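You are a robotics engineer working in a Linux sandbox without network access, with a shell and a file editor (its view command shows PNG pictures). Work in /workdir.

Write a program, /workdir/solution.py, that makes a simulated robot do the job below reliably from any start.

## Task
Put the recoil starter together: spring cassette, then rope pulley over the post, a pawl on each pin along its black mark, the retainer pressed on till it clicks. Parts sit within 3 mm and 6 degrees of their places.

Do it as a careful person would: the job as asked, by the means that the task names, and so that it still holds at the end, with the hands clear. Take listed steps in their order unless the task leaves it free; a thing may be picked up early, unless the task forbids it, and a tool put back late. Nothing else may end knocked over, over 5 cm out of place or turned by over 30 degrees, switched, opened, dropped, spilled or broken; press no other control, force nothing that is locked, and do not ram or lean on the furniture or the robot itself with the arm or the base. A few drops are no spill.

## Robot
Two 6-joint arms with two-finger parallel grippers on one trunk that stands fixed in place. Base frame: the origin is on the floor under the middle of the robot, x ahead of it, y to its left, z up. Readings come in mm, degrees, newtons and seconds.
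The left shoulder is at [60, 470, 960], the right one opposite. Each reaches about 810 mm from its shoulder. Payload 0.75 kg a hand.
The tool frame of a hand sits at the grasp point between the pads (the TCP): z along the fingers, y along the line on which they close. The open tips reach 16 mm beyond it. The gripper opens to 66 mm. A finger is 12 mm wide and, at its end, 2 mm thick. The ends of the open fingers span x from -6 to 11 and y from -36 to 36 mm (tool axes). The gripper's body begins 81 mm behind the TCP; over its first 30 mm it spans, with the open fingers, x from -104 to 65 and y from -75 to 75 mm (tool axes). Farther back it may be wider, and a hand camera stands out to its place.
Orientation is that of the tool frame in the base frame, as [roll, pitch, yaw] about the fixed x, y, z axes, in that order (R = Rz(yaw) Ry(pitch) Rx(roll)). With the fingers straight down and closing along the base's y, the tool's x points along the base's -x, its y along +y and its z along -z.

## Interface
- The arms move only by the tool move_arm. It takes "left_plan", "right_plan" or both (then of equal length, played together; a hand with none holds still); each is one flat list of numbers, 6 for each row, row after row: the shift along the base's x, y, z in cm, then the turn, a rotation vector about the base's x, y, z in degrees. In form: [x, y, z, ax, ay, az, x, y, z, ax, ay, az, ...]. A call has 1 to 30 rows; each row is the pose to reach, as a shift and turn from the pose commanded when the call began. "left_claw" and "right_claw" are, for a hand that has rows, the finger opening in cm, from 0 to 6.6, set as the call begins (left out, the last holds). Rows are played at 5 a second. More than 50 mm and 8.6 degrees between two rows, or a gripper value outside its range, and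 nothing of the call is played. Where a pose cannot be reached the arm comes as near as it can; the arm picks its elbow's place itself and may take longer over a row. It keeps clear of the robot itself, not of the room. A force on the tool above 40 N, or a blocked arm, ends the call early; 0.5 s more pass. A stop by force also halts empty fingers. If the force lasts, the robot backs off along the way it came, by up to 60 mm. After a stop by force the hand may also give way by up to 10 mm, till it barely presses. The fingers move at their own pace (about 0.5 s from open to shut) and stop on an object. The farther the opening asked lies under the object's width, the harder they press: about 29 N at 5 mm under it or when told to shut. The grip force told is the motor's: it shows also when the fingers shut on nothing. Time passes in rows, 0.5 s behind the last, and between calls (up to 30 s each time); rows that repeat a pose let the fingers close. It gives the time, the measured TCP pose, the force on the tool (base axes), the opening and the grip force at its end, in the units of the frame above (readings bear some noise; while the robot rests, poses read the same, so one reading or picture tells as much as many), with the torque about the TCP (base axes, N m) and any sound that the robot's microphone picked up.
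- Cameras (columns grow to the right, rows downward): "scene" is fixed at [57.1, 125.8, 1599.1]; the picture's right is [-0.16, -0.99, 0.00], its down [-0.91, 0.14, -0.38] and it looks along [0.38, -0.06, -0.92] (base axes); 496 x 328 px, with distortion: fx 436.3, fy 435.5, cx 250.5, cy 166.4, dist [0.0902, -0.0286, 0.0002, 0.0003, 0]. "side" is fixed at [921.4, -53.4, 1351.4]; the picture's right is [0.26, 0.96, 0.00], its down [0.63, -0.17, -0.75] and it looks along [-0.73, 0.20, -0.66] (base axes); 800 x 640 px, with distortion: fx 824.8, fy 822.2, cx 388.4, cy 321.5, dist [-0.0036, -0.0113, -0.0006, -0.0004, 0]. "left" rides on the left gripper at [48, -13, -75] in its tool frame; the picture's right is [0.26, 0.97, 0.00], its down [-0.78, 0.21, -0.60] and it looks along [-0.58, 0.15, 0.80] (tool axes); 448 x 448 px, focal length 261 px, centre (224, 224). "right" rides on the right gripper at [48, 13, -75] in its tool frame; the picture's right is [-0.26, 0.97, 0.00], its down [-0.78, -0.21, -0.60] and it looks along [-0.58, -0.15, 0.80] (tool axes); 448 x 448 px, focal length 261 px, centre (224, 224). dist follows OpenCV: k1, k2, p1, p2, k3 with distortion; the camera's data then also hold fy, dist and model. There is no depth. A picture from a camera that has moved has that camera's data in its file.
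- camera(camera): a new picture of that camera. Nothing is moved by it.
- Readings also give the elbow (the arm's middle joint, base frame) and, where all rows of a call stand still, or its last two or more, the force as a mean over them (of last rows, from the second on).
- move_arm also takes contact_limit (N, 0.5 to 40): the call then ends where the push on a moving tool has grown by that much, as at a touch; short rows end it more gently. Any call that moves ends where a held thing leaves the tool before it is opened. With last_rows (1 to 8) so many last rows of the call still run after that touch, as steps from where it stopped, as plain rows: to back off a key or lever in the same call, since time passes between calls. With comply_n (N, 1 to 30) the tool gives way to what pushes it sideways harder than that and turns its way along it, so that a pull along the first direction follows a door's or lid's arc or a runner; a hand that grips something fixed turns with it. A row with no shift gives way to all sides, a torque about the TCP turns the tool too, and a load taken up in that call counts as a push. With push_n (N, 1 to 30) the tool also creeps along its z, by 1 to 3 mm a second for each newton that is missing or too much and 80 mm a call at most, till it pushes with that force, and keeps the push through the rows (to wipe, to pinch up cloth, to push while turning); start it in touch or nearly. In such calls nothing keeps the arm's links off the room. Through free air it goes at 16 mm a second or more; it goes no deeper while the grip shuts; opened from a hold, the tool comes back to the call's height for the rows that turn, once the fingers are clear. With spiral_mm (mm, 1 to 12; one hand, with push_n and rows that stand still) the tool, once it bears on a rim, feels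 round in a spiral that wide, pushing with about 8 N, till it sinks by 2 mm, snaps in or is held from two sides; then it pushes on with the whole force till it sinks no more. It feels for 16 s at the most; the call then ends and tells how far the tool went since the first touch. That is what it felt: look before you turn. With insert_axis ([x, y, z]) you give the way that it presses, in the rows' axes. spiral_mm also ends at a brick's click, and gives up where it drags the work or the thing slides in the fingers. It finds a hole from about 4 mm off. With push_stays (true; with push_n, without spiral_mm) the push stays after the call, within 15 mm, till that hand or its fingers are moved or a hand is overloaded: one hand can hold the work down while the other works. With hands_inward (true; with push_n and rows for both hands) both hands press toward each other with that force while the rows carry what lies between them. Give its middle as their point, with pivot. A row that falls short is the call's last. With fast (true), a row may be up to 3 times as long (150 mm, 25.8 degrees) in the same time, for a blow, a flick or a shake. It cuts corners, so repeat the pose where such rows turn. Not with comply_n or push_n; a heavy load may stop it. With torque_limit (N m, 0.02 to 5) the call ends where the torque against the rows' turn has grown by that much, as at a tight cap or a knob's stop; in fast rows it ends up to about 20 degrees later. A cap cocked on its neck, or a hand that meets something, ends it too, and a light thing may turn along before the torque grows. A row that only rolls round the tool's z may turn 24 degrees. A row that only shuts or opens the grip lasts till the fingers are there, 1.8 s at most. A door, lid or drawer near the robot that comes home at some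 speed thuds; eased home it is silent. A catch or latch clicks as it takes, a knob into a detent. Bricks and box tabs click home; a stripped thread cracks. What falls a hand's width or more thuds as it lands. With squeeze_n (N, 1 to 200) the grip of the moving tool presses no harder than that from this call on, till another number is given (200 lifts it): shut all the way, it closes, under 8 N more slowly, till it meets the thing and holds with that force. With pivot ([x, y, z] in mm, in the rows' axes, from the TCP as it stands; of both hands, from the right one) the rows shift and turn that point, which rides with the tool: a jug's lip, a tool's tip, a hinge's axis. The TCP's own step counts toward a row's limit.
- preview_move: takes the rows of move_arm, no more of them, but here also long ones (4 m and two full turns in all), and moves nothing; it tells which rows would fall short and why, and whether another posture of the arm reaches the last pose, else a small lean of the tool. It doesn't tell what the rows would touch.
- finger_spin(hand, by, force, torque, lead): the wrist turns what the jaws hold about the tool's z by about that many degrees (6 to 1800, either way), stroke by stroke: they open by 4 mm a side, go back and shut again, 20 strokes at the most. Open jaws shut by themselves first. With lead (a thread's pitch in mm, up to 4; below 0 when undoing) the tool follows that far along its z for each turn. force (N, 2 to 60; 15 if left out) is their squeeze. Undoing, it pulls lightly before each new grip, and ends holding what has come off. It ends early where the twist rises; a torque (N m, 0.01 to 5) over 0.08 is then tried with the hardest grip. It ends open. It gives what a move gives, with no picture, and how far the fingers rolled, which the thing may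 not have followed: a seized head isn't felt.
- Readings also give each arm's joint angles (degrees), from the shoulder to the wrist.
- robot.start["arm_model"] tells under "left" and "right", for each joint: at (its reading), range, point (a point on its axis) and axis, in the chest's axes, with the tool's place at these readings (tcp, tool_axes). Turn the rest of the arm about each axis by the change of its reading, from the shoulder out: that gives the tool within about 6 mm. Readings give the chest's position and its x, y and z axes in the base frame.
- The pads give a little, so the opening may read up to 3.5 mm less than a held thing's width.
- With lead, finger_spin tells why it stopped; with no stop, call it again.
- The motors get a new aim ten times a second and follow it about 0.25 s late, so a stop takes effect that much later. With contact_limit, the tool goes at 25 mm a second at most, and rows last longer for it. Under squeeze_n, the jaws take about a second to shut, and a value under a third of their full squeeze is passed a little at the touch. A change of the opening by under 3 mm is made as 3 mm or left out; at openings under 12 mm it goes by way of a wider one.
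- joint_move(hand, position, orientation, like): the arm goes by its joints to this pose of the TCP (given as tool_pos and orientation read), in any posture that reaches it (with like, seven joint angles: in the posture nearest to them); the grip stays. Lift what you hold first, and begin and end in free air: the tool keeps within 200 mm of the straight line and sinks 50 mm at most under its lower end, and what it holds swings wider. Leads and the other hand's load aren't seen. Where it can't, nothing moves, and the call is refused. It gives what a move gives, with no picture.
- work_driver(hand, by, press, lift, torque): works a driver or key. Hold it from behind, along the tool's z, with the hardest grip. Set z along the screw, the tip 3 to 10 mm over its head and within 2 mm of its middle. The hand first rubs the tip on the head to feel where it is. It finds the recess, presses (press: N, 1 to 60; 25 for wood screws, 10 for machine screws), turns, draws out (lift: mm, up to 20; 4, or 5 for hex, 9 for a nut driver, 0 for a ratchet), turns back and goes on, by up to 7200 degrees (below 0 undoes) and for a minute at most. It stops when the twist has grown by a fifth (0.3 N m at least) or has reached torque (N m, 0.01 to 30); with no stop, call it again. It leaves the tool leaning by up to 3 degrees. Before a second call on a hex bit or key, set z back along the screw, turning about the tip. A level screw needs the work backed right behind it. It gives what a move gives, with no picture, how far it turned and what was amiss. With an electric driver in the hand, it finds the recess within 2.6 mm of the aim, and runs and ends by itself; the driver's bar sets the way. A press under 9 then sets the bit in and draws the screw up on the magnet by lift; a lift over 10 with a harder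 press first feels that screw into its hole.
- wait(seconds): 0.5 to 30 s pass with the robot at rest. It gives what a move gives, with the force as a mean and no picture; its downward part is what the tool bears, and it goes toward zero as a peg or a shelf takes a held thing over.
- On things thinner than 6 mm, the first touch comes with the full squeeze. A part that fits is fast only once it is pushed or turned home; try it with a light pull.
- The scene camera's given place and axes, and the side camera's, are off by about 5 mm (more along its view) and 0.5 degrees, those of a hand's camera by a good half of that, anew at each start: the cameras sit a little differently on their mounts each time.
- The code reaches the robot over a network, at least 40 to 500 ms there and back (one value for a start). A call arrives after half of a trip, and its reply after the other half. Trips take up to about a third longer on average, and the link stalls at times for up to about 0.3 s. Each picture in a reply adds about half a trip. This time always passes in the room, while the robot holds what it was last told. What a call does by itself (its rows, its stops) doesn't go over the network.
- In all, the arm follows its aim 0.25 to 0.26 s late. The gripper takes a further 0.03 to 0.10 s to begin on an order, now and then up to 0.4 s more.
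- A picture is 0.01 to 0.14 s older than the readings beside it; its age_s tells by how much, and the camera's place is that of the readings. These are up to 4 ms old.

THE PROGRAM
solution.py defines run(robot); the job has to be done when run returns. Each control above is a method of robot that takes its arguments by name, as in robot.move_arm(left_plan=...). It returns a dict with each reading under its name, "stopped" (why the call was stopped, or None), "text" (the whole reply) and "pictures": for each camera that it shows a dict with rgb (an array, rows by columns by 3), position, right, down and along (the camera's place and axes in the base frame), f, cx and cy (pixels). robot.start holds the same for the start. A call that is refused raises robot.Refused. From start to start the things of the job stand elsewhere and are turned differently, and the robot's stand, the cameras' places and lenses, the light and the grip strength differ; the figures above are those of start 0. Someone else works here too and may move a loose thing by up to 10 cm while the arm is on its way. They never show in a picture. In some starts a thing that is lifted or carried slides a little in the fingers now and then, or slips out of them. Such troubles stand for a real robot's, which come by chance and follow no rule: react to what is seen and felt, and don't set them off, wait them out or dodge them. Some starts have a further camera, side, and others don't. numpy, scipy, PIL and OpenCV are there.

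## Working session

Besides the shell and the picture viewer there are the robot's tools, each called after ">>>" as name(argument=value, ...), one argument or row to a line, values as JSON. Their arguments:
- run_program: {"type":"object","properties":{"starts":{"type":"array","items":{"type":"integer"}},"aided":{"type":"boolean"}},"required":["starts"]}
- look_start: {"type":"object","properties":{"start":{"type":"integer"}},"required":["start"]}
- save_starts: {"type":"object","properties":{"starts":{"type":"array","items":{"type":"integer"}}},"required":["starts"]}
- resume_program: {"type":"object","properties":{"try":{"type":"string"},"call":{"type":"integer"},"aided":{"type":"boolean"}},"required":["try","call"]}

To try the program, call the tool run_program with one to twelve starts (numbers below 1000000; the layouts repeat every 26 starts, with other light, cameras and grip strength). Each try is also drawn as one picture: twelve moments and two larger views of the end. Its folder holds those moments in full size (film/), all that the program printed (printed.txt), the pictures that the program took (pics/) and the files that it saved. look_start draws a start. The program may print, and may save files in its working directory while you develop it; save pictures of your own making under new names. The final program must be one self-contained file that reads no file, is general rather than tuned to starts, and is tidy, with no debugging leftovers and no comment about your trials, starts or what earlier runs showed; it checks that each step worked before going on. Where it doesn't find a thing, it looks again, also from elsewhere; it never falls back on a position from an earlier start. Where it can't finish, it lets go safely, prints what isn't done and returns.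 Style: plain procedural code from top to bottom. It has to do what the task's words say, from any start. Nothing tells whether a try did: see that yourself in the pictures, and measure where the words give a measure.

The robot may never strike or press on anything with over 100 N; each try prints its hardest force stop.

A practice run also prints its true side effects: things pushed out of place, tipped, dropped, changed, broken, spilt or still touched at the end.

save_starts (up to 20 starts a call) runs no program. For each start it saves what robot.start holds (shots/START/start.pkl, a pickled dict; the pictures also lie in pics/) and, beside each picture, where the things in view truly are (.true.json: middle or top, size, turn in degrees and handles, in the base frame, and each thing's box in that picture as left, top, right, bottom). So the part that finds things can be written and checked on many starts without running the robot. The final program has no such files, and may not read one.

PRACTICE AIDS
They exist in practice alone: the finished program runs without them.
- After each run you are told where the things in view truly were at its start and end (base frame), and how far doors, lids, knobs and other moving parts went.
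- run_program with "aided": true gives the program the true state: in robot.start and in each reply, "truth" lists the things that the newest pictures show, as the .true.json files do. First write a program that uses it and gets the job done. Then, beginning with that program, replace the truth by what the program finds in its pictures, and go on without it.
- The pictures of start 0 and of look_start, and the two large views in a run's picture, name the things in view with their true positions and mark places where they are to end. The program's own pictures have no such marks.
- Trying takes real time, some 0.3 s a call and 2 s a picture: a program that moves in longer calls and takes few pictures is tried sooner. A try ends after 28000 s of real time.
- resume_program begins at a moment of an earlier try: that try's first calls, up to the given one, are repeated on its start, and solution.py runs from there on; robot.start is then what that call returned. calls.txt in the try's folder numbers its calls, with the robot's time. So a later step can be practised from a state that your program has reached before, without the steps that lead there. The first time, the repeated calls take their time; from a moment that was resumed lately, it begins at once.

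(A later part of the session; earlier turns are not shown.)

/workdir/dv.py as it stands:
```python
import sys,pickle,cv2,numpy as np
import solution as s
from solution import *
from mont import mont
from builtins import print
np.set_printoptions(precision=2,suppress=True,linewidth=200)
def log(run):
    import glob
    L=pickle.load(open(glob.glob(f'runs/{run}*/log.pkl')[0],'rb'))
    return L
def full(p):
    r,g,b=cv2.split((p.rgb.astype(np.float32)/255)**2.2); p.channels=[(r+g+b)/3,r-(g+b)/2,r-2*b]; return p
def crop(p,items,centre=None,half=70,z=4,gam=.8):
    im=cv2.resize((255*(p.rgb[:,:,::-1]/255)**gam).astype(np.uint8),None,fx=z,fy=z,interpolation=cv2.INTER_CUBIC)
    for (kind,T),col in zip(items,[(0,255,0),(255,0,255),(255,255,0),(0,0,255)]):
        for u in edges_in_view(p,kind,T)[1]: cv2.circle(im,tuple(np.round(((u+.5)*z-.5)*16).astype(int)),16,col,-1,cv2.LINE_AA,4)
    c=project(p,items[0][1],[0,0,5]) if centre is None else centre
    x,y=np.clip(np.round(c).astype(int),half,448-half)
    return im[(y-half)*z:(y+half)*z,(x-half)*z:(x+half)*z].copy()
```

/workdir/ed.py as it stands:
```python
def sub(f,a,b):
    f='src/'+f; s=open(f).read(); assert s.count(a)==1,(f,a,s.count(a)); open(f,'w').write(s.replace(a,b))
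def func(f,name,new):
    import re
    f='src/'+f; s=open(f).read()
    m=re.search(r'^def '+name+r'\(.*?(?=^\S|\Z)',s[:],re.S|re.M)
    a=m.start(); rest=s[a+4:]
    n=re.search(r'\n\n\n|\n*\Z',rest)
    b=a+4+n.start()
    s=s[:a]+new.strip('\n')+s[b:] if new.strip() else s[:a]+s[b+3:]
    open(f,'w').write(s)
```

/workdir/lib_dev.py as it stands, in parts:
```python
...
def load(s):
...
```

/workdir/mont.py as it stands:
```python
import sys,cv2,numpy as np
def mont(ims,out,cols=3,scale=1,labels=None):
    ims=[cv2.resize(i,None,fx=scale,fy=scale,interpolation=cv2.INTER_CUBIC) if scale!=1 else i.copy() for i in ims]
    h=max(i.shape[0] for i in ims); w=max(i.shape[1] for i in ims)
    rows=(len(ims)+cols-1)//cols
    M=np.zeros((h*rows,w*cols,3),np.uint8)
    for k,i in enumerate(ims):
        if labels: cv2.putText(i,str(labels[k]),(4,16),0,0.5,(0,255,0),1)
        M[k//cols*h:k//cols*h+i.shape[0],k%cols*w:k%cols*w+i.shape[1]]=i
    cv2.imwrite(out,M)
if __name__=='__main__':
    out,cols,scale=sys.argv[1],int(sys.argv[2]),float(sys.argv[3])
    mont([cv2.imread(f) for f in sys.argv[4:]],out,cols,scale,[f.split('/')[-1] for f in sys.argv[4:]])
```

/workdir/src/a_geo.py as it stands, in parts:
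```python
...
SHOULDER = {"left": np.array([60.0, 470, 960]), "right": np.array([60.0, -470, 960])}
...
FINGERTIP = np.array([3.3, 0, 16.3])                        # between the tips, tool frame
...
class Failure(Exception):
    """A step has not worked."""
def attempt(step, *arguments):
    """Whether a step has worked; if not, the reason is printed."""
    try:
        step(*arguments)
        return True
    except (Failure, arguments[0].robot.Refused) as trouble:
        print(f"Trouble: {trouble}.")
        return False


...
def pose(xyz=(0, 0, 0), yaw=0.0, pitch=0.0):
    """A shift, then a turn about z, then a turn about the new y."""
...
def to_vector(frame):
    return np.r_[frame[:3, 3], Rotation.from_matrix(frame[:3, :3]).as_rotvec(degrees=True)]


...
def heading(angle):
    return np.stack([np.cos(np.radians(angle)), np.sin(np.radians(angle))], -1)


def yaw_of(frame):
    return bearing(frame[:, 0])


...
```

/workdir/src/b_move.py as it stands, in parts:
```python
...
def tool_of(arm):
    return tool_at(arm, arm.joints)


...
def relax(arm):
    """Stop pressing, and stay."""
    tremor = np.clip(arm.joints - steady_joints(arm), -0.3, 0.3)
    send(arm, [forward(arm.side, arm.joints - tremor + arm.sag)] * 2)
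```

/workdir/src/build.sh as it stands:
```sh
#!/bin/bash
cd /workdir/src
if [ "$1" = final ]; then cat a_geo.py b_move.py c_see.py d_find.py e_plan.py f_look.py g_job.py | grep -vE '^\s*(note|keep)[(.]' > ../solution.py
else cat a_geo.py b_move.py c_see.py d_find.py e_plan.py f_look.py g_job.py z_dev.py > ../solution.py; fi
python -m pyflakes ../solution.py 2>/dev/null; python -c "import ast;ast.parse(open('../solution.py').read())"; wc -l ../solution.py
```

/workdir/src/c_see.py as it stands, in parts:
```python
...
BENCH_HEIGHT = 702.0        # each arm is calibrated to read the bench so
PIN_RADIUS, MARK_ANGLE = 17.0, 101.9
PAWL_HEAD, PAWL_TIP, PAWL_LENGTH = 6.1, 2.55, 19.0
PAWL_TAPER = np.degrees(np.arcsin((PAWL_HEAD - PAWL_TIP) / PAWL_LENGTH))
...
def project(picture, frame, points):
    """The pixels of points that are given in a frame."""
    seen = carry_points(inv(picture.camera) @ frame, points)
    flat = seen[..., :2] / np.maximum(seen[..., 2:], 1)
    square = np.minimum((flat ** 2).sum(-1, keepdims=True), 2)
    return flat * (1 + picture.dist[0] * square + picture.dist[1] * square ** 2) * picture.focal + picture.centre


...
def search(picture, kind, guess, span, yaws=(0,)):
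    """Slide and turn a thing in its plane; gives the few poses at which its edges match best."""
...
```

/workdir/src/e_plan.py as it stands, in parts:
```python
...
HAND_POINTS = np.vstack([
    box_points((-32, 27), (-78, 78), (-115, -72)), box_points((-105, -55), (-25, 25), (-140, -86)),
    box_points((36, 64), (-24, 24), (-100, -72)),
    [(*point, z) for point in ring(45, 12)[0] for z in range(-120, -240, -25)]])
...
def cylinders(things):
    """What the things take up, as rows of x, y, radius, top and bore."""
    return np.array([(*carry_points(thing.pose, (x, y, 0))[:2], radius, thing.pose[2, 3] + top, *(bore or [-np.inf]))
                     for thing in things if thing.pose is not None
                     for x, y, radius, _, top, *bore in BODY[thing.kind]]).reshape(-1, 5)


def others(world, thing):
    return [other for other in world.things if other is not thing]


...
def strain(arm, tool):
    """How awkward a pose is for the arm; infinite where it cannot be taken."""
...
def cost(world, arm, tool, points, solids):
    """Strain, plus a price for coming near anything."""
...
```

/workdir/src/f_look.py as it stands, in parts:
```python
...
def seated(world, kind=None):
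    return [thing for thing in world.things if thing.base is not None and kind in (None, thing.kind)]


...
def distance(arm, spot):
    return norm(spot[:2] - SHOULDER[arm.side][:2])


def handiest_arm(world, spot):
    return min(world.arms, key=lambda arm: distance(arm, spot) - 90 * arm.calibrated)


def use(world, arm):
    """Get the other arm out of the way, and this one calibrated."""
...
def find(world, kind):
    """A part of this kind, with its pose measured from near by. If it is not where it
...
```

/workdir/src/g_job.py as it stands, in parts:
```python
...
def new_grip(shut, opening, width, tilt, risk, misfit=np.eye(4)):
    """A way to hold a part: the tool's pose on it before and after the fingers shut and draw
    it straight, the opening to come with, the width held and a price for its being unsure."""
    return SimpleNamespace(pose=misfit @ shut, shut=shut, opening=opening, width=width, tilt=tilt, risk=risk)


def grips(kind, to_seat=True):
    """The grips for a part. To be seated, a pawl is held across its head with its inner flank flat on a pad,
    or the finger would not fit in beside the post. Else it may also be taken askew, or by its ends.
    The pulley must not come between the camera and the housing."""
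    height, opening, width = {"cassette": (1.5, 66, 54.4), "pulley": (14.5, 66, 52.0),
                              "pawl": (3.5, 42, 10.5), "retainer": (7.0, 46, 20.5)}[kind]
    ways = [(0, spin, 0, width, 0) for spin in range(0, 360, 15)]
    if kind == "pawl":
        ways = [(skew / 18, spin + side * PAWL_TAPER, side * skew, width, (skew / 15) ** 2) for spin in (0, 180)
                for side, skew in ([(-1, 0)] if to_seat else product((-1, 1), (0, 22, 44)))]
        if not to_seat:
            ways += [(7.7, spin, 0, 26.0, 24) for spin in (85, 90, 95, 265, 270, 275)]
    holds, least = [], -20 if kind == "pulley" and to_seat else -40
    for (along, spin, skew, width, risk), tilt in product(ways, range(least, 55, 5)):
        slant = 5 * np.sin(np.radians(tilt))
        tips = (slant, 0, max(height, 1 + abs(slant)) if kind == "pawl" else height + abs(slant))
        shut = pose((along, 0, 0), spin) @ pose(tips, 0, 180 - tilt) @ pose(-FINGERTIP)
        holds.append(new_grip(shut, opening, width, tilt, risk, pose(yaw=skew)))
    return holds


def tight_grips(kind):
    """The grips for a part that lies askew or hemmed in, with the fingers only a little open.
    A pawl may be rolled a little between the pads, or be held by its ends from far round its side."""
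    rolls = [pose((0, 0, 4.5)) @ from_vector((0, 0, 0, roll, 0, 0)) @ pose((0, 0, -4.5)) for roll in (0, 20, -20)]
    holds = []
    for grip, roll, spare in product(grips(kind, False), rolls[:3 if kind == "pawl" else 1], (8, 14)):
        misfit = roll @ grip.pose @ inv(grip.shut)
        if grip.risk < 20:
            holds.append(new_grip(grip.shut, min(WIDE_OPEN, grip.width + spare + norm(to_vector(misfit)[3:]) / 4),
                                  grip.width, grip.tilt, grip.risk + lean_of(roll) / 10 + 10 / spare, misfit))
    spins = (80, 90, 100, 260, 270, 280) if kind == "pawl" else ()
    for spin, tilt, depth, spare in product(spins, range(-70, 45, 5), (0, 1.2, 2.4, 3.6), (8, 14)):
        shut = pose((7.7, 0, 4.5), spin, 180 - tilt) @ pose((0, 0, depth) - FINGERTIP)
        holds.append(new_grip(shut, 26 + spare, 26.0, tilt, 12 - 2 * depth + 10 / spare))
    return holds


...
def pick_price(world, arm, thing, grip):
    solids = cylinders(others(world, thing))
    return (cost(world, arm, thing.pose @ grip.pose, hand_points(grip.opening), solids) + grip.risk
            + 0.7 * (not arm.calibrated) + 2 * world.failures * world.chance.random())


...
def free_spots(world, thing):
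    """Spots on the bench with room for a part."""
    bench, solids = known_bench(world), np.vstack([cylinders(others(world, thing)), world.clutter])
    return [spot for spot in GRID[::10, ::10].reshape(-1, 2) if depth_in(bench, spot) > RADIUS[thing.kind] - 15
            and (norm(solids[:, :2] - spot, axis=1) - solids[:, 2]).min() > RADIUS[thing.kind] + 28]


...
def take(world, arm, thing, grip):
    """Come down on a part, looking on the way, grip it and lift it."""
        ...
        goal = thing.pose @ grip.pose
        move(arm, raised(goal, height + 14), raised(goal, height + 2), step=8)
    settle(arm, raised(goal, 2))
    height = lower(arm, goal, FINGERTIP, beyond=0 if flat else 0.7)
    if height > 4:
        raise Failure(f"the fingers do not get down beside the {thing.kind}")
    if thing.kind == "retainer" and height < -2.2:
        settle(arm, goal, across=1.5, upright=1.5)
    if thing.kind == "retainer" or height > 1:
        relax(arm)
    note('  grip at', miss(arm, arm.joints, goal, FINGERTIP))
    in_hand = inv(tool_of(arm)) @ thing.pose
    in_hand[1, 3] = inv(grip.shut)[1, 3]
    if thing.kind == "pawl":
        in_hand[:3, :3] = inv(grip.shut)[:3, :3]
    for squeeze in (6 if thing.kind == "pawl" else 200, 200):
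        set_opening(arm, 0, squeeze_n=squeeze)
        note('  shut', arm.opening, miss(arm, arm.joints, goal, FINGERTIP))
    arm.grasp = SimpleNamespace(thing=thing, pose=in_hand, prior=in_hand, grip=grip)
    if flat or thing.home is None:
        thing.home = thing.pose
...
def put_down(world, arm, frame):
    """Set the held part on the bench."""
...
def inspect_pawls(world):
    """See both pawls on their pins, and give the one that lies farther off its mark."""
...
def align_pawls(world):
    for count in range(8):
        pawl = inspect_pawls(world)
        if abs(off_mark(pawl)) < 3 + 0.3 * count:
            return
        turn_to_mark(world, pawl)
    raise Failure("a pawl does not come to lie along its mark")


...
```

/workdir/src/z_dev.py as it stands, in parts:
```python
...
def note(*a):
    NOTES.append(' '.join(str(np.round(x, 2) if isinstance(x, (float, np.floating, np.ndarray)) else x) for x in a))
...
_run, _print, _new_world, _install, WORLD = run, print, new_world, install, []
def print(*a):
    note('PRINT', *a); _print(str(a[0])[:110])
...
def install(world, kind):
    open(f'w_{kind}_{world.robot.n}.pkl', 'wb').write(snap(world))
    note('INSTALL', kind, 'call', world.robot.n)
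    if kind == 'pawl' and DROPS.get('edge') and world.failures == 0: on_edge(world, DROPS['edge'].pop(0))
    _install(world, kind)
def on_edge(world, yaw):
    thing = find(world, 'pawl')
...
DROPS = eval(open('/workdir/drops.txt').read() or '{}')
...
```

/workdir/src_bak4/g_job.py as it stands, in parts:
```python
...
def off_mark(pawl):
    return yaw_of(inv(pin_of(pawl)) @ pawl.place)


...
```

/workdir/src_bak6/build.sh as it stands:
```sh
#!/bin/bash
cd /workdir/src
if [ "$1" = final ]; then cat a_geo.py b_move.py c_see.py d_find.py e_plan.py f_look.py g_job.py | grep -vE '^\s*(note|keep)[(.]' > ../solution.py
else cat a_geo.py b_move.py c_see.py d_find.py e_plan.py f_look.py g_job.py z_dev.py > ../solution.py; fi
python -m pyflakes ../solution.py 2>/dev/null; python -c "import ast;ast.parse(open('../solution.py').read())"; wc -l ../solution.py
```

```bash
cd /workdir && cat > _t.py <<'EOF'
import glob,re,numpy as np
np.set_printoptions(precision=2,suppress=True,linewidth=200)
R={}
for d in sorted(glob.glob('runs/0[34]*_start*')):
    if int(d[5:8]) not in (36,38,44,45): continue
    N=open(d+'/notes.txt').read().split('\n'); kind=None; z=[]
    for l in N:
        m=re.search(r'over_(\w+)',l)
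        if m: kind=m.group(1); z=[]
        if l.startswith('    z '): z.append([float(x) for x in re.findall(r'-?\d+\.?\d*',l)])
        v=lambda: [float(x) for x in re.findall(r'-?\d+\.?\d*',l[l.index('['):])]
        if l.startswith('  grip at'): g=v(); s=[]
        if l.startswith('  shut'):
            s.append(v())
            if len(s)==2: R.setdefault(kind,[]).append((-g[2],-s[1][2],np.hypot(s[1][0]-g[0],s[1][1]-g[1]),z[-1][3]-z[-1][0] if z else 0))
for k,r in R.items():
    r=np.array(r); print(k,len(r)); print(np.percentile(r,[0,5,25,50,75,95,100],axis=0).T)
EOF
python _t.py; for r in runs/038_* runs/04[45]_*; do echo $r $(grep MARKS $r/notes.txt | tr -s ' ' | sed 's/MARKS 2//' | tr -d '\n'); done
```

```text
cassette 37
[[-1.63 -1.13 -0.37 -0.08  0.26  0.59  2.99]
 [-1.53 -0.99 -0.67 -0.26  0.05  0.35  2.58]
 [ 0.02  0.12  0.37  0.72  1.23  2.35  2.77]
 [-1.63 -0.97  0.05  0.41  0.93  2.11  8.12]]
pulley 39
[[-0.45 -0.2   0.08  0.22  0.47  0.56  0.6 ]
 [-0.41 -0.16  0.12  0.29  0.58  0.79  0.9 ]
 [ 0.04  0.2   0.31  0.39  0.58  0.97  1.4 ]
 [-0.47 -0.32  0.17  0.52  1.31  2.8   7.7 ]]
pawl 106
[[-2.06 -1.37 -0.49  0.04  0.38  1.    1.93]
 [-2.34 -1.94 -1.41 -0.76 -0.08  1.23  4.86]
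 [ 0.27  0.52  0.96  1.63  2.63  5.32 12.63]
 [-2.06 -0.91 -0.01  0.41  1.59  7.45  8.64]]
retainer 40
[[-4.11 -2.93 -1.44 -0.53  0.17  0.78  2.73]
 [-4.43 -3.14 -1.09 -0.42  0.06  1.43  3.24]
 [ 0.04  0.31  0.43  0.68  1.    1.38  2.45]
 [-4.89 -2.03 -0.9   0.17  0.87  1.88  2.89]]
runs/038_start104 [-0.03 1.45]
runs/038_start105 [-3.96 -2.79] [0.79 0.74] [0.59 0.99]
runs/038_start106 [-0.51 0.76]
runs/038_start107 [-11. -2.58] [ 5.21 -2.25] [ 0.16 -3.17]
runs/038_start108 [ -8.2 -22.65] [-8.9 -2.58] [-1.11 -2.25]
runs/038_start109 [ 6.09 -0.14] [-5.09 -0.76] [-2.32 -0.98]
runs/038_start110 [0.9 0.18]
runs/038_start111 [-13.08 16.78] [-9.74 -3.15] [-0.81 -3.87] [-1.73 1.8 ]
runs/038_start112 [0.4 1.21]
runs/038_start113 [ 2.2 -2.71]
runs/038_start114 [-0.58 -8.76] [-0.48 -2.9 ]
runs/038_start115 [-1.44 2.78]
runs/044_start142 [ 2.22 -0.64]
runs/045_start143 [1. 1.4]
runs/045_start144 [ -1.23 -10.36] [-0.39 0.6 ]
runs/045_start145 [-5.52 -2.36] [ 1.03 -0.78]
runs/045_start146 [-1.15 5.86] [-1.15 0.26]
runs/045_start147 [-3. -1.16]
runs/045_start148 [3.91 2.6 ] [1.8 1.61]
runs/045_start149 [ 0.98 -9.41] [0.93 1.9 ]
runs/045_start150 [ 0.06 -0.85]
runs/045_start151 [ 2.76 -13.43] [ 9.32 -8.29] [-3.65 -3. ] [ 0.7 -3.57]
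runs/045_start152 [-1.45 -5.88] [-0.75 2.06]
runs/045_start153 [-6.6 -1.18] [ 1.1 -1.52]
runs/045_start154 [-0.13 0.69]
```

```bash
cd /workdir && ls runs/045_start147 | head -30; sed -n '/MARKS/,$p' runs/045_start147/notes.txt | tr -s ' ' | cut -c1-150; grep -B12 MARKS runs/045_start147/notes.txt | tr -s ' ' | cut -c1-150
```

```text
calls.txt
film
film.png
log.pkl
moves.pkl
notes.txt
pics
printed.txt
solution.py
w_cassette_0.pkl
w_pawl_118.pkl
w_pawl_169.pkl
w_pulley_72.pkl
w_retainer_209.pkl
 MARKS 2 [-3. -1.16]
 way 0 19.85 2
 [53 over_retainer t=379.3]
 over 0.79 [ 0.09 -0.46 0.02 0.06 -0.41 -0. ] 0.88
 [54 over_retainer t=382.2]
 over 0.77 [ 0.05 0.28 0.11 -0.1 -0.21 0.01] 0.99
 z 0.0 [ 0.69 -0.77 0.19] [-0.8, 1.4, 3.9] 46.0
 grip at [ 0.81 0.67 -0.25 0.43 -0.88 -0.14]
 shut 20.9 [ 0.5 0.85 -0.64 0.36 -0.81 0.05]
 shut 20.9 [ 0.4 0.96 -0.74 0.37 -0.81 0.15]
 width 20.9
 [55 held_retainer t=392.3]
 held 0.74 [ 0.05 -0.12 -0.1 -0.15 -0.27 0. ]
 loose 0.74 [ 0.06 -0.12 -0.12 -0.15 -0.31 0.01]
 way 1 2.0 3
 [56 aim_retainer t=395.8]
 held 0.75 [-0.02 -0.07 -0.01 0.04 -0.26 0. ]
 loose 0.75 [-0.01 -0.07 -0.01 0.03 -0.33 0.01]
 housing q 0.91 [ 0.08 0.31 0.11 0.14 -0.04 0.04]
 pawl on pin 0.0 [ 0. -0. 0. 0. 0. -0.]
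 pawl on pin 1.0 [-0.06 -0.19 0.41 -0.55 0.03 0.06]
 by pawl [0.1]
 pulley q 0.69 [-0.23 -0.11 0.69 -0.1 -0.07 -0. ]
 pulley off [ 0.01 -0.71] [array([-0.18, -0.51])]
 [57 aim_retainer t=401.8]
 held 0.77 [ 0.06 -0.07 -0.1 0.05 -0.32 0. ]
 loose 0.77 [ 0.08 -0.07 -0.09 0.04 -0.48 0.01]
 housing q 0.91 [-0.17 -0.07 0.12 0.09 -0. -0.05]
 pawl on pin 0.0 [-0. 0. 0. 0. 0. 0.]
 pawl on pin 0.86 [-0.01 -0.21 0.26 -0.12 0.09 -0.05]
 by pawl [-0.11]
 pulley q 0.72 [-0.53 -0.04 0.7 0.02 -0.5 0. ]
 pulley off [ 0.01 -1.15] [array([-0.08, -0.18])]
 lined [ 0.29 0.55 -13.17 0.03 0.55 -0.18]
 z 10.12 [ 0.82 -1.78 11.87] [-2.4, 1.8, 2.6] 20.9
 z 7.12 [ 0.64 -1.1 9.56] [-2.6, 3.8, 1.7] 20.9
 z 4.12 [-0.29 0.38 5.69] [-2.7, 5.0, 2.4] 20.9
 z 1.12 [-0.26 0.31 1.89] [-7.3, 8.6, 3.9] 20.9
 z -1.88 [ 0.2 -0.25 1.78] [-6.9, 9.1, 6.3] 20.9
 z -4.88 [ 0.63 -0.69 1.58] [-8.5, 11.7, 8.9] 20.9
 z -7.88 [ 0.72 -0.78 1.6 ] [-8.8, 11.0, 9.5] 20.9
 LOWERED retainer 1.6
 push 1 [417.03 -6.12 750.59] [-0.6, 1.8, 12.0] False
 push 2 [417.17 -6.16 750.46] [2.7, -4.7, 17.3] False
 HEARD 277 410.6 ['heard: snap']
 push 3 [416.81 -5.93 748.86] [-5.8, 7.5, 21.4] True
 [58 open_retainer t=414.3]
 [59 after_retainer t=417.4]
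 housing q 0.82 [ 0.87 2.92 -0.51 0.06 -0.04 0.18]
 pawl on pin 0.0 [-0. 0. 0. 0. 0. -0.]
 pawl on pin 0.72 [0.11 0.28 0.19 0.13 0.03 1.9 ]
 by pawl [0.09]
 pulley q 0.86 [ 0.52 0.03 0.81 0.1 -0.75 0. ]
 pulley off [ 0.06 -0.66] [array([-0.08, -0.34])]
 CHECK retainer 0.69 [-0.35 0.23 1. -0.25 -0.16 0.01]
 way 0 3.99 2
PRINT The starter is assembled.
real 503.93 cpu 23.99
 [51 see_retainer t=371.7]
 sight retainer [380. 124.] 1.42 0.89 [382.43 122.76 702.86] 0.0
PLAN retainer 1.32 left tilt 10 w 20.5 seat [0. 0.] [-47.28 41.35 97.2 3.73 30.98 -3.74]
 way 0 22.66 2
 [52 inspect_pawl t=375.1]
 housing q 0.86 [ 0.24 -0.44 0.25 0.1 0.02 0. ]
 pawl on pin 0.96 [-0.2 -0.25 -0.22 -0.06 0.08 -0.18]
 pawl on pin 1.0 [ 0.08 -0.18 0.49 -0.39 -0.04 0.18]
 by pawl [1.4 1.66]
 pulley q 0.8 [-0.36 0. 0.79 -0.05 -0.27 0. ]
 by pawl [-0.2 0.2]
 pulley off [-0.06 -0.75] [array([-0.16, -0.44]), array([-0.05, -0.53])]
 MARKS 2 [-3. -1.16]
```

```bash
cd /workdir && cat > _t.py <<'EOF'
from dv import *
L=log('045_start147'); ims=[]
for i in (52,57,58,59):
    name,side,p,tool,op,prior,w=L[i]; w=pickle.loads(w); p=full(p)
    pw=seated(w,'pawl')
    ims.append(crop(p,[('pawl',pw[0].pose),('pawl',pw[1].pose)],centre=project(p,w.housing.pose,[0,0,42]),half=90,z=3))
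mont(ims,'pics/m.png',2)
EOF
python _t.py
```

```text
(no output)
```

View /workdir/pics/m.png

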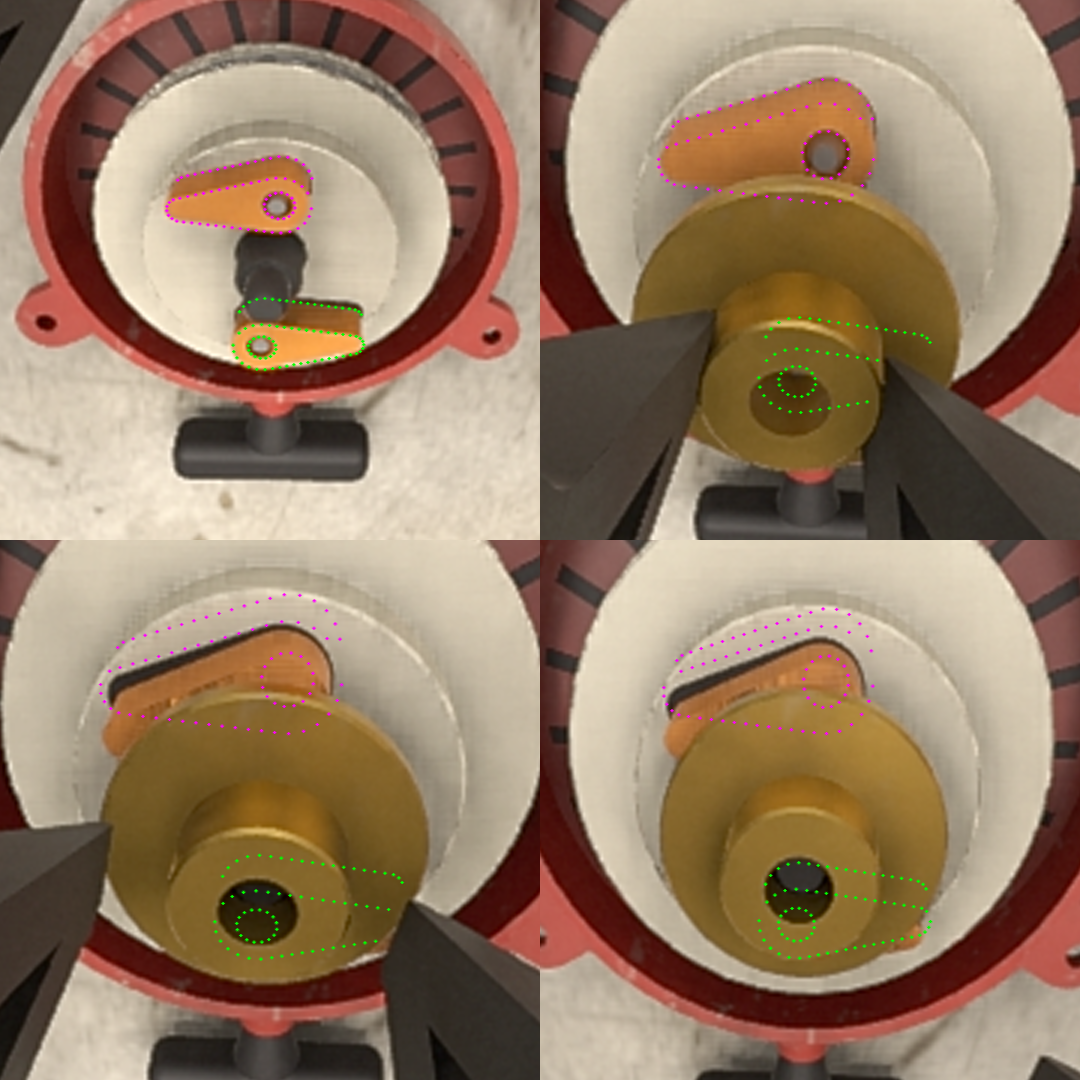

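```bash
cd /workdir && cat > _e.py <<'EOF'
from ed import *
func('g_job.py','grips','''
def grips(kind, to_seat=True):
    """The grips for a part. To be seated, a pawl is held across its head with its inner flank flat on a pad,
    or the finger would not fit in beside the post. Else it may also be taken by its ends, or askew:
    then its head rolls back along a pad as the fingers draw it straight.
    The pulley must not come between the camera and the housing."""
    height, opening, width = {"cassette": (1.5, 66, 54.4), "pulley": (14.5, 66, 52.0),
                              "pawl": (3.5, 42, 10.5), "retainer": (7.0, 46, 20.5)}[kind]
    ways = [(0, spin, 0, width, 0) for spin in range(0, 360, 15)]
    if kind == "pawl":
        ways = [(skew / 21, spin + side * PAWL_TAPER, side * skew, width, (skew / 12) ** 2) for spin in (0, 180)
                for side, skew in ([(-1, 0)] if to_seat else product((-1, 1), (0, 16, 32)))]
        if not to_seat:
            ways += [(7.7, spin + off, 0, 25.7, 4 + (off / 8) ** 2) for spin in (90, 270) for off in (-14, -7, 0, 7, 14)]
    holds, least = [], -20 if kind == "pulley" and to_seat else -40
    for (along, spin, skew, width, risk), tilt in product(ways, range(least, 55, 5)):
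        slant = 5 * np.sin(np.radians(tilt))
        tips = (slant, 0, max(height, 1 + abs(slant)) if kind == "pawl" else height + abs(slant))
        shut = pose((along, 0, 0), spin) @ pose(tips, 0, 180 - tilt) @ pose(-FINGERTIP)
        holds.append(new_grip(shut, opening, width, tilt, risk, pose(yaw=skew) @ pose((-abs(skew) / 7.5, 0, 0))))
    return holds
''')
sub('g_job.py','''        if grip.risk < 20:
''','''        if kind != "pawl" or grip.width < PAWL_LENGTH:
''')
sub('g_job.py','''    if thing.kind == "retainer" or height > 1:
        relax(arm)
''','''    relax(arm)
''')
sub('g_job.py','''    in_hand = inv(tool_of(arm)) @ thing.pose
''','''    in_hand = inv(tool_of(arm)) @ goal @ inv(grip.shut)
''')
sub('g_job.py','''    for count in range(8):
        pawl = inspect_pawls(world)
        if abs(off_mark(pawl)) < 3 + 0.3 * count:''','''    for count in range(12):
        pawl = inspect_pawls(world)
        if abs(off_mark(pawl)) < 2.3 + 0.2 * count:''')
sub('c_see.py','17.0, 101.9','17.0, 102.3')
sub('z_dev.py','''    _install(world, kind)
''','''    if kind == 'pawl' and DROPS.get('grips'): return try_grips(world)
    _install(world, kind)
def try_grips(world):
    while DROPS['grips']:
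        risk, tilt = DROPS['grips'].pop(0)
        thing = find(world, 'pawl')
        arm = handiest_arm(world, thing.pose[:2, 3]); use(world, arm); thing = find(world, 'pawl')
        world.failures = 0
        grip = min([g for g in grips('pawl', False) if abs(g.risk - risk) < 0.05], key=lambda g: min(pick_price(world, arm, thing, g), 999) + abs(g.tilt - tilt))
        note('TRY', grip.risk, grip.tilt, yaw_of(grip.pose), pick_price(world, arm, thing, grip))
        take(world, arm, thing, grip)
        note('RESULT', to_vector(grip.shut @ arm.grasp.pose))
        solids = cylinders(others(world, thing))
        nxt = DROPS['grips'][0] if DROPS['grips'] else (risk, tilt)
        nexts = [g for g in grips('pawl', False) if abs(g.risk - nxt[0]) < 0.05 and g.tilt == nxt[1]]
        spots = sorted(free_spots(world, thing), key=lambda s: abs(distance(arm, s) - (470 + 4 * max(nxt[1], 0))))[:8]
        frame = min([pose((*s, BENCH_HEIGHT), y) for s in spots for y in range(0, 360, 15)], key=lambda f: cost(world, arm, f @ inv(arm.grasp.pose), HAND_POINTS, solids) + min(cost(world, arm, f @ g.pose, HAND_POINTS, solids) for g in nexts) + 2 * world.chance.random())
        put_down(world, arm, frame)
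    world.failures = 99; raise Failure('experiment over')
''')
EOF
python _e.py && src/build.sh && echo "{'grips': [(7.11,20),(7.11,-30),(7.11,35),(7.11,-20),(7.11,0),(7.06,25),(7.06,-30),(7.06,35),(7.06,-15),(1.78,30),(1.78,-30),(4,0)]}" > drops.txt && echo 045_start146/$(ls runs/045_start146 | grep w_pawl | sort -t_ -k3 -n | head -1) | tee resume.txt
```

```text
1898 ../solution.py
045_start146/w_pawl_108.pkl
```

>>> resume_program(
  try="045_start146",
  call=108,
)

```text
start 146: the program ran to its end; ended at 887 s after 369 calls; force stops 0; side effects: none; picture: runs/046_start146/film.png
truly, at the start (base frame, mm): starter housing middle [444.0, 117.0, 729.0], turned -46.0 degrees; spring cassette middle [232.0, 141.0, 707.0], turned -94.0 degrees; rope pulley middle [380.0, -25.0, 718.0], turned -58.0 degrees; starter pawl middle [346.0, 245.0, 706.0], turned 161.0 degrees; starter pawl middle [500.0, 17.0, 706.0], turned 107.0 degrees; retainer middle [565.0, 62.0, 709.0], turned -123.0 degrees; fuel bottle cap middle [459.0, 389.0, 886.0], turned -45.0 degrees; fuel bottle middle [459.0, 389.0, 797.0], turned -45.0 degrees; funnel middle [573.0, 304.0, 752.0], turned -45.0 degrees; hose clips carton middle [650.0, 149.0, 737.0], turned -31.0 degrees; parts scale tare button middle [628.0, 495.0, 721.0], slid to -0.0 (shut 0.0, open 2.0)
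truly, at the end (base frame, mm): starter housing middle [443.0, 117.0, 729.0], turned -46.0 degrees; rope pulley middle [436.0, 109.0, 732.0], turned 14.0 degrees; starter pawl middle [346.0, 245.0, 706.0], turned 161.0 degrees; starter pawl middle [318.0, 61.0, 706.0], turned 106.0 degrees; retainer middle [565.0, 62.0, 709.0], turned -123.0 degrees; fuel bottle cap middle [459.0, 389.0, 886.0], turned -45.0 degrees; fuel bottle middle [459.0, 389.0, 797.0], turned -45.0 degrees; index card middle [459.0, 672.0, 703.0], turned -39.0 degrees; ink pad middle [381.0, 834.0, 710.0], turned -45.0 degrees
truly, parts that move: parts scale tare button slides from 0 (shut) to 2 (open) mm: -0 at the start, -0 to -0 on the way, -0 at the end
Trouble: the left arm was stopped: stopped in row 2 (left hand): the held thing left the tool; the commanded p
Trouble: experiment over.
Not done: pawl, pawl, retainer
```

```bash
cd /workdir && grep -E '^(TRY|RESULT|PRINT|  (grip at|shut|held|loose|sight))' runs/046_start146/notes.txt | tr -s ' ' | cut -c1-130
```

```text
 sight pawl [498. 10.] 1.59 1.0 [504.51 10.23 702.3 ] -164.44
TRY 7.06 20 -76.0 9.24
 grip at [-0.5 -0.23 0.57 0.4 0.58 -0.42]
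 shut 25.6 [-0.53 -0.02 0.46 0.49 0.63 -0.43]
 shut 24.8 [-0.53 -0.02 0.46 0.49 0.63 -0.43]
 held 0.97 [-0.36 -0.25 0.36 0.04 0.91 -1.2 ]
RESULT [ 0.34 -0.33 0.89 -0.89 -0.18 -1.2 ]
 sight pawl [316. 82.] 1.47 1.0 [321.2 78.82 702.05] 149.56
TRY 7.06 -30 -76.0 9.8
 grip at [-0.54 0.47 -1.83 -0.29 0.26 -0.14]
 shut 25.6 [-0.2 1.03 -1.83 -0.13 0.11 -0.2 ]
 shut 25.2 [-0.55 1.55 -1.5 0.02 0.25 -0.1 ]
 held 0.88 [-0.67 0.09 0.17 -0.14 -0.21 -0.78]
 loose 0.88 [-0.67 0.05 0.46 -0.02 -0.17 -0.78]
RESULT [ 0.13 -0.92 -1.65 0.24 -0.09 -0.78]
 sight pawl [380. -12.] 1.61 1.0 [379.14 -19.38 701.84] 74.47
TRY 7.06 35 104.0 12.36
 grip at [0.44 0.22 0.27 0.1 0.06 0.17]
 shut 26.0 [0.44 0.22 0.07 0.1 0.06 0.17]
 shut 25.2 [ 0.33 0.25 -0.14 0.19 0.06 0.23]
 held 1.0 [-0.35 -0.08 -0.44 0.14 0.38 -0.55]
RESULT [-0.05 -0.11 -0.18 0.41 -0.04 -0.55]
 sight pawl [316. 84.] 1.46 1.0 [320.23 80.77 701.82] 150.06
TRY 7.06 -20 -76.0 8.35
 grip at [-0.38 -0.13 0.08 0.17 0.2 -0.12]
 shut 25.6 [ 1.27 -0.42 0.27 0.21 -0. -0.1 ]
 shut 25.2 [ 1.8 -1.42 -0.25 -0.11 -0. -0.13]
 held 0.88 [-0.17 0.02 0.28 0.03 0.44 -0.46]
 loose 0.88 [-0.22 -0.01 0.52 0.06 0.45 -0.42]
RESULT [-0.03 0.06 0.32 -0.43 -0.07 -0.46]
 sight pawl [294. 80.] 1.61 1.0 [299.21 79.03 702.02] -179.94
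TRY 7.11 0 -42.77 7.13
 grip at [0.2 0.28 0.32 0.18 0.15 0.17]
 shut 11.6 [0.7 0.3 0.41 0.25 0.08 0.17]
PRINT Trouble: the left arm was stopped: stopped in row 2 (left hand): the held thing left the tool; the commanded pose is now the
 sight pawl [270. 206.] 1.39 1.0 [267.62 212.15 701.51] -60.63
 sight pawl [270. 206.] 1.37 1.0 [267.7 212.19 701.67] -60.59
TRY 7.06 25 76.0 10.87
 grip at [ 0.05 0.21 -0.06 0.15 0.32 -0.3 ]
 shut 26.4 [-0.19 0.31 -0.05 0.21 0.44 -0.24]
 shut 25.2 [-0.45 0.62 -0.06 0.27 0.56 -0.39]
 held 1.0 [-0.45 -0.15 0.28 -0.17 0.69 0.07]
RESULT [-0.01 0.59 0.25 0.71 0. 0.07]
 sight pawl [299.47 78.93] 0 0.26 [295.06 82.19 701.97] 108.78
 sight pawl [299.47 78.93] 0 0.28 [308.71 90.85 702.02] 2.46
 sight pawl [299.47 78.93] 0 0.24 [294.98 70.9 702.03] 165.86
 sight pawl [434. 236.] 1.61 1.0 [441.77 239.03 701.98] -150.64
TRY 7.06 -30 -76.0 10.24
 grip at [-2.15 1.22 -1.67 -0.05 0.27 -0.12]
 shut 25.6 [-2.26 1.64 -1.76 0.03 0.34 -0.13]
 shut 25.2 [-2.36 1.74 -1.86 0.03 0.34 -0.13]
 held 0.92 [-0.04 0.43 -0.17 0.34 1.1 -0.5 ]
RESULT [ 0.16 -2.44 -1.87 -1.15 0.07 -0.5 ]
 sight pawl [460. 6.] 1.56 1.0 [458.8 -1.75 701.96] 74.71
TRY 7.06 35 104.0 14.27
 grip at [ 0.88 -0.21 0.24 0.39 0.31 0.24]
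 shut 25.6 [ 0.94 -1.84 0.16 0.29 0.11 -0.02]
 shut 24.8 [ 0.58 -1.78 -0.24 0.23 0.32 0.12]
 held 0.93 [ 0.18 0.01 -0.06 0.04 0.15 -0.47]
RESULT [ 0.27 -1.04 0.15 0.16 0. -0.47]
 sight pawl [346. 242.] 1.61 1.0 [348. 246.53 702.12] -109.94
 sight pawl [472. 264.] 1.6 0.99 [480.04 260.68 702.22] 149.5
TRY 7.06 -15 -76.0 8.31
 grip at [ 0.35 -0.22 0.08 0.1 -0.17 -0.29]
 shut 25.6 [-0.64 0.51 0.08 0.29 0.08 -0.21]
 shut 25.2 [-0.74 0.62 -0.02 0.29 0.08 -0.21]
 held 0.92 [-0.56 -0.03 0.56 0.01 0.62 -0.55]
RESULT [ 0.13 -0.4 0.65 -0.61 -0.14 -0.55]
 sight pawl [380. -14.] 1.56 1.0 [381.57 -20.98 701.78] 89.6
TRY 1.78 30 26.77 5.47
 grip at [ 1.41 1.21 -0.67 0.24 -0.65 0.12]
 shut 11.2 [ 0.2 -0.04 -0.83 0.05 -0.46 -0.11]
 shut 10.8 [ 1.01 0.92 -0.97 0.28 -0.73 -0.03]
 held 0.98 [-2.94 -0.12 0.1 0.43 0.29 -6.36]
RESULT [ 3.31 0.75 -0.55 -0.37 -0.36 -6.36]
 sight pawl [314. 76.] 1.62 0.99 [319.58 80.22 701.97] -134.73
TRY 1.78 -30 -153.23 4.56
 grip at [-0.53 0.79 -0.51 0.78 -0.19 -0.15]
 shut 11.2 [ 1.21 1.22 -0.31 0.93 -0.33 -0.11]
 shut 10.8 [ 1.31 0.89 -0.52 0.84 -0.3 -0.11]
 held 0.83 [ 3.88 -0.1 0.15 0.15 0.14 3.54]
 loose 0.8 [ 3.85 -0.15 0.57 0.34 0.59 3.64]
RESULT [ 3.2 0.51 -0.38 0.12 0.17 3.54]
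 sight pawl [300. 74.] 1.55 0.99 [299.04 79.6 701.95] -89.86
TRY 4.0 0 -90.0 4.23
 grip at [ 0.77 -1.26 1.77 -0.32 -0.15 -0.25]
 shut 26.4 [-0.59 1.05 0.93 0.09 -0.06 0.05]
 shut 26.0 [-0.59 1.15 0.83 0.09 -0.06 0.05]
 held 0.89 [-0.54 -0.14 -0.08 0. 0.28 -0.42]
RESULT [ 0.14 0.26 1.66 -0.28 0. -0.42]
PRINT Trouble: experiment over.
PRINT Not done: pawl, pawl, retainer
```

```bash
cd /workdir && cat > _e.py <<'EOF'
from ed import *
sub('g_job.py','then its head rolls back along a pad','then its head rolls forward along a pad')
sub('g_job.py','''[(skew / 21, spin + side * PAWL_TAPER, side * skew, width, (skew / 12) ** 2) for spin in (0, 180)''','''[(-skew / 22, spin + side * PAWL_TAPER, side * skew, width, (skew / 13) ** 2) for spin in (0, 180)''')
sub('g_job.py','(0, 16, 32)))]','(0, 22)))]')
sub('g_job.py','''(7.7, spin + off, 0, 25.7, 4 + (off / 8) ** 2)''','''(7.7, spin + off, 0, 25.7, 1 + (off / 9) ** 2)''')
sub('g_job.py','pose((-abs(skew) / 7.5, 0, 0))','pose((abs(skew) / 7.5, 0, 0))')
EOF
python _e.py && src/build.sh && echo "{'grips': [(2.86,20),(2.86,-30),(2.86,35),(2.86,-20),(2.86,0),(2.86,-40),(2.86,40),(2.86,10),(3.42,-40),(3.42,45)]}" > drops.txt
```

```text
1898 ../solution.py
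```

>>> resume_program(
  try="045_start146",
  call=108,
)

```text
start 146: the program ran to its end; ended at 773 s after 312 calls; force stops 0; side effects: none; picture: runs/047_start146/film.png
truly, at the start (base frame, mm): starter housing middle [444.0, 117.0, 729.0], turned -46.0 degrees; spring cassette middle [232.0, 141.0, 707.0], turned -94.0 degrees; rope pulley middle [380.0, -25.0, 718.0], turned -58.0 degrees; starter pawl middle [346.0, 245.0, 706.0], turned 161.0 degrees; starter pawl middle [500.0, 17.0, 706.0], turned 107.0 degrees; retainer middle [565.0, 62.0, 709.0], turned -123.0 degrees; fuel bottle cap middle [459.0, 389.0, 886.0], turned -45.0 degrees; fuel bottle middle [459.0, 389.0, 797.0], turned -45.0 degrees; funnel middle [573.0, 304.0, 752.0], turned -45.0 degrees; hose clips carton middle [650.0, 149.0, 737.0], turned -31.0 degrees; parts scale tare button middle [628.0, 495.0, 721.0], slid to -0.0 (shut 0.0, open 2.0)
truly, at the end (base frame, mm): starter housing middle [443.0, 117.0, 729.0], turned -46.0 degrees; rope pulley middle [436.0, 109.0, 732.0], turned 14.0 degrees; starter pawl middle [346.0, 245.0, 706.0], turned 161.0 degrees; starter pawl middle [444.0, -2.0, 706.0], turned 167.0 degrees; retainer middle [565.0, 62.0, 709.0], turned -123.0 degrees; fuel bottle cap middle [459.0, 389.0, 886.0], turned -45.0 degrees; fuel bottle middle [459.0, 389.0, 797.0], turned -45.0 degrees; index card middle [459.0, 672.0, 703.0], turned -39.0 degrees; ink pad middle [381.0, 834.0, 710.0], turned -45.0 degrees
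truly, parts that move: parts scale tare button slides from 0 (shut) to 2 (open) mm: -0 at the start, -0 to -0 on the way, -0 at the end
Trouble: the fingers have missed the pawl.
Trouble: experiment over.
Not done: pawl, pawl, retainer
```

```bash
cd /workdir && grep -E '^(TRY|RESULT|PRINT|  (grip at|width))' runs/047_start146/notes.txt | tr -s ' ' | cut -c1-130
```

```text
TRY 2.86 20 -32.77 6.25
 grip at [-0.16 0.59 0.43 0.21 0.43 -0.03]
 width 10.8
RESULT [-0.27 -0.14 0.4 -0.12 -0.33 -0.61]
TRY 2.86 -30 -32.77 6.73
 grip at [-0.88 1.28 -0.77 0.66 0.61 0.36]
 width 10.8
RESULT [ 2.21 -0.63 0.03 1.03 -0.55 0.24]
TRY 2.86 35 147.23 8.59
 grip at [ 0.25 0.58 -0.26 0.17 -0.21 0.38]
 width 10.8
RESULT [ 2.27 -0.73 -0.33 0.15 0.6 -14.19]
TRY 2.86 -20 -32.77 4.78
 grip at [-1.6 1.4 -0.69 0.08 0.8 0.77]
 width 10.8
RESULT [-0.87 -0.08 -0.03 0.34 -0.11 -2.88]
TRY 2.86 0 -32.77 3.11
 grip at [-0.23 1.06 0.17 0.35 0.19 -0.02]
 width 0.0
PRINT Trouble: the fingers have missed the pawl.
TRY 2.86 -35 147.23 9.35
 grip at [-0.03 0.9 -0.92 0.36 -0.38 -0.44]
 width 10.8
RESULT [ 0.58 -0.34 -0.47 -0.05 -0.05 -5.82]
TRY 2.86 40 32.77 9.92
 grip at [-0.65 -0.23 0.06 0.34 0.28 -0.43]
 width 10.8
RESULT [-2.76 -0.14 -0.44 0.05 -0.67 0.12]
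TRY 2.86 10 -32.77 4.16
 grip at [ 1.41 -1. 1.36 -0.02 0.04 -0.18]
 width 10.8
RESULT [-0.26 -0.27 1.04 0.22 -0.37 5.04]
TRY 3.42 -40 104.0 11.95
 grip at [-1.28 0.19 -0.93 1.1 -0.34 -0.56]
 width 24.8
RESULT [ 0.01 -0.17 -0.77 -1.03 -0.25 -0.86]
TRY 3.42 45 -76.0 13.01
 grip at [ 0.56 0.34 -0.16 -0.09 -0.13 0.27]
 width 24.8
RESULT [-0.13 0.8 -0.36 -0.08 -0.17 -0.32]
PRINT Trouble: experiment over.
PRINT Not done: pawl, pawl, retainer
```

```bash
cd /workdir && grep -A22 -E '^TRY 2.86 0 ' runs/047_start146/notes.txt | tr -s ' ' | cut -c1-130;  grep -B4 -E '^TRY 2.86 0 ' runs/047_start146/notes.txt | tr -s ' ' | cut -c1-130
cat > _t.py <<'EOF'
from dv import *
import pickle
w=pickle.load(open('runs/045_start146/w_pawl_108.pkl','rb'))
arm=w.arms[0]; arm.offsets*=0; arm.base=np.eye(4)
G=grips('pawl',False)
sets={'all':G,'noskew':[g for g in G if abs(g.risk-2.864)>0.01]}
for r in (600,640,670,690,710):
    out=[]
    for name,gs in sets.items():
        v=[min(strain(arm,pose((*(SHOULDER['left'][:2]+r*heading(-40)),702),y)@g.pose)+g.risk for g in gs) for y in range(0,180,6)]
        out.append((name,np.round(np.percentile(np.minimum(v,99),[10,50,75,90,100]),1)))
    print(r,out)
EOF
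python _t.py
```

```text
TRY 2.86 0 -32.77 3.11
 way 0 10.42 2
 [21 over_pawl t=433.2]
 over 1.0 [-0.2 0.38 -0.21 0.09 -0.08 -0.2 ] -0.34
 [22 over_pawl t=436.4]
 over 1.0 [ 0.2 -0.74 -0.23 -0.08 -0.25 0.18] -0.56
 z 0.0 [ 0.44 -0.86 0.03] [-0.7, 1.0, 3.2] 41.6
 grip at [-0.23 1.06 0.17 0.35 0.19 -0.02]
 shut 0.0 [-0.25 1.4 -0.14 0.5 0.19 0.08]
 shut 0.0 [-0.25 1.4 -0.14 0.5 0.19 0.08]
 width 0.0
PRINT Trouble: the fingers have missed the pawl.
INSTALL pawl call 254
 way 0 4.39 1
 [23 see_pawl t=455.2]
 sight pawl [308. 102.] 1.59 1.0 [306.34 95.02 701.85] 76.22
TRY 2.86 -35 147.23 9.35
 way 0 8.11 2
 [24 over_pawl t=463.9]
 over 0.75 [-0.83 -0.6 -0.23 0.16 0.02 -0.47] -0.38
 [25 over_pawl t=467.1]
 over 0.75 [ 0.16 -0.05 0.39 0.01 -0.02 0.11] 0.01
 z 0.0 [-0.11 -0.69 0.9 ] [-1.9, 2.5, 4.9] 42.0
 [19 open_pawl t=420.5]
 way 0 4.59 2
 [20 see_pawl t=428.8]
 sight pawl [314. 82.] 1.53 1.0 [320.06 78.97 701.87] 164.63
TRY 2.86 0 -32.77 3.11
600 [('all', array([0.5, 0.8, 1.5, 1.6, 1.7])), ('noskew', array([0.5, 0.8, 1.5, 1.6, 1.7]))]
640 [('all', array([1.6, 2.6, 3.4, 3.9, 4.5])), ('noskew', array([1.6, 2.6, 3.4, 3.9, 4.5]))]
670 [('all', array([3.7, 5. , 6. , 7.1, 7.7])), ('noskew', array([3.7, 5. , 6. , 7.5, 9.4]))]
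690 [('all', array([ 6. ,  7.5,  8.9, 10.2, 12.1])), ('noskew', array([ 6. ,  7.5, 10.9, 99. , 99. ]))]
710 [('all', array([99., 99., 99., 99., 99.])), ('noskew', array([99., 99., 99., 99., 99.]))]
```

```bash
cd /workdir && cat > _e.py <<'EOF'
from ed import *
sub('g_job.py','(skew / 13) ** 2','(skew / 8) ** 2')
EOF
python _e.py && src/build.sh && echo -n > drops.txt && (timeout 560 python dry.py 'range(0,13)' > d1.txt 2>&1 & timeout 560 python dry.py 'range(13,26)' > d2.txt 2>&1; wait); cat d1.txt d2.txt | grep -E '^[0-9]|w 26|nopinch' | cut -c1-110
```

```text
1898 ../solution.py
0 ok housing [385.  95.] rows 1325 cpu 8 carton 8 out 0 ways ['82', '131']
1 ok housing [476. -22.] rows 1208 cpu 3 carton 40 out 0 ways []
2 ok housing [440.  91.] rows 1468 cpu 6 carton 43 out -16 ways ['42', '41']
3 ok housing [397. -77.] rows 1674 cpu 5 carton 39 out 0 ways []
4 ok housing [424. -97.] rows 1259 cpu 6 carton 53 out 0 ways []
5 ok housing [515. 105.] rows 1663 cpu 6 carton 99 out 0 ways []
6 ok housing [428. -66.] rows 1492 cpu 7 carton 11 out -12 ways ['92', '63']
7 ok housing [516. -19.] rows 1542 cpu 6 carton 99 out -27 ways ['65', '54', '25']
8 ok housing [409.  69.] rows 1654 cpu 6 carton 41 out 0 ways ['12']
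9 ok housing [474. 138.] rows 1193 cpu 4 carton 99 out -6 ways []
10 ok housing [288. -67.] rows 1420 cpu 6 carton 25 out -16 ways ['12', '14', '15', '17', '39']
11 ok housing [343.  20.] rows 1327 cpu 5 carton 10 out -16 ways ['80', '53']
12 ok housing [ 509. -136.] rows 1963 cpu 6 carton 52 out -16 ways ['26']
13 ok housing [444. 176.] rows 1126 cpu 5 carton 6 out -2 ways ['36', '40']
14 ok housing [410. -63.] rows 1520 cpu 5 carton 35 out -9 ways ['12']
15 ok housing [388. -40.] rows 1507 cpu 5 carton 36 out 0 ways []
16 ok housing [433. 106.] rows 1170 cpu 5 carton 15 out 0 ways ['41']
17 ok housing [487.  13.] rows 1822 cpu 6 carton 21 out -13 ways []
18 ok housing [479.  69.] rows 1496 cpu 6 carton 49 out 0 ways ['20', '23']
19 ok housing [422. 100.] rows 1749 cpu 6 carton 6 out -15 ways []
20 ok housing [449.  13.] rows 1342 cpu 6 carton 40 out -27 ways ['127', '105', '45', '26']
21 ok housing [491. 132.] rows 1277 cpu 5 carton 28 out 0 ways []
22 ok housing [417.  42.] rows 1452 cpu 5 carton 6 out -9 ways []
23 ok housing [444.  34.] rows 1591 cpu 7 carton 26 out 0 ways ['59', '45', '59']
24 ok housing [448.  67.] rows 1803 cpu 6 carton 99 out 0 ways ['53', '32']
25 ok housing [395. -14.] rows 1441 cpu 4 carton 64 out 0 ways []
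```

```bash
cd /workdir && cat > _e.py <<'EOF'
from ed import *
sub('a_geo.py','''    except (Failure, arguments[0].robot.Refused) as trouble:
''','''    except (Failure, ValueError, arguments[0].robot.Refused) as trouble:
        note(traceback.format_exc() * isinstance(trouble, ValueError))
''')
EOF
python _e.py && src/build.sh
```

```text
1899 ../solution.py
```

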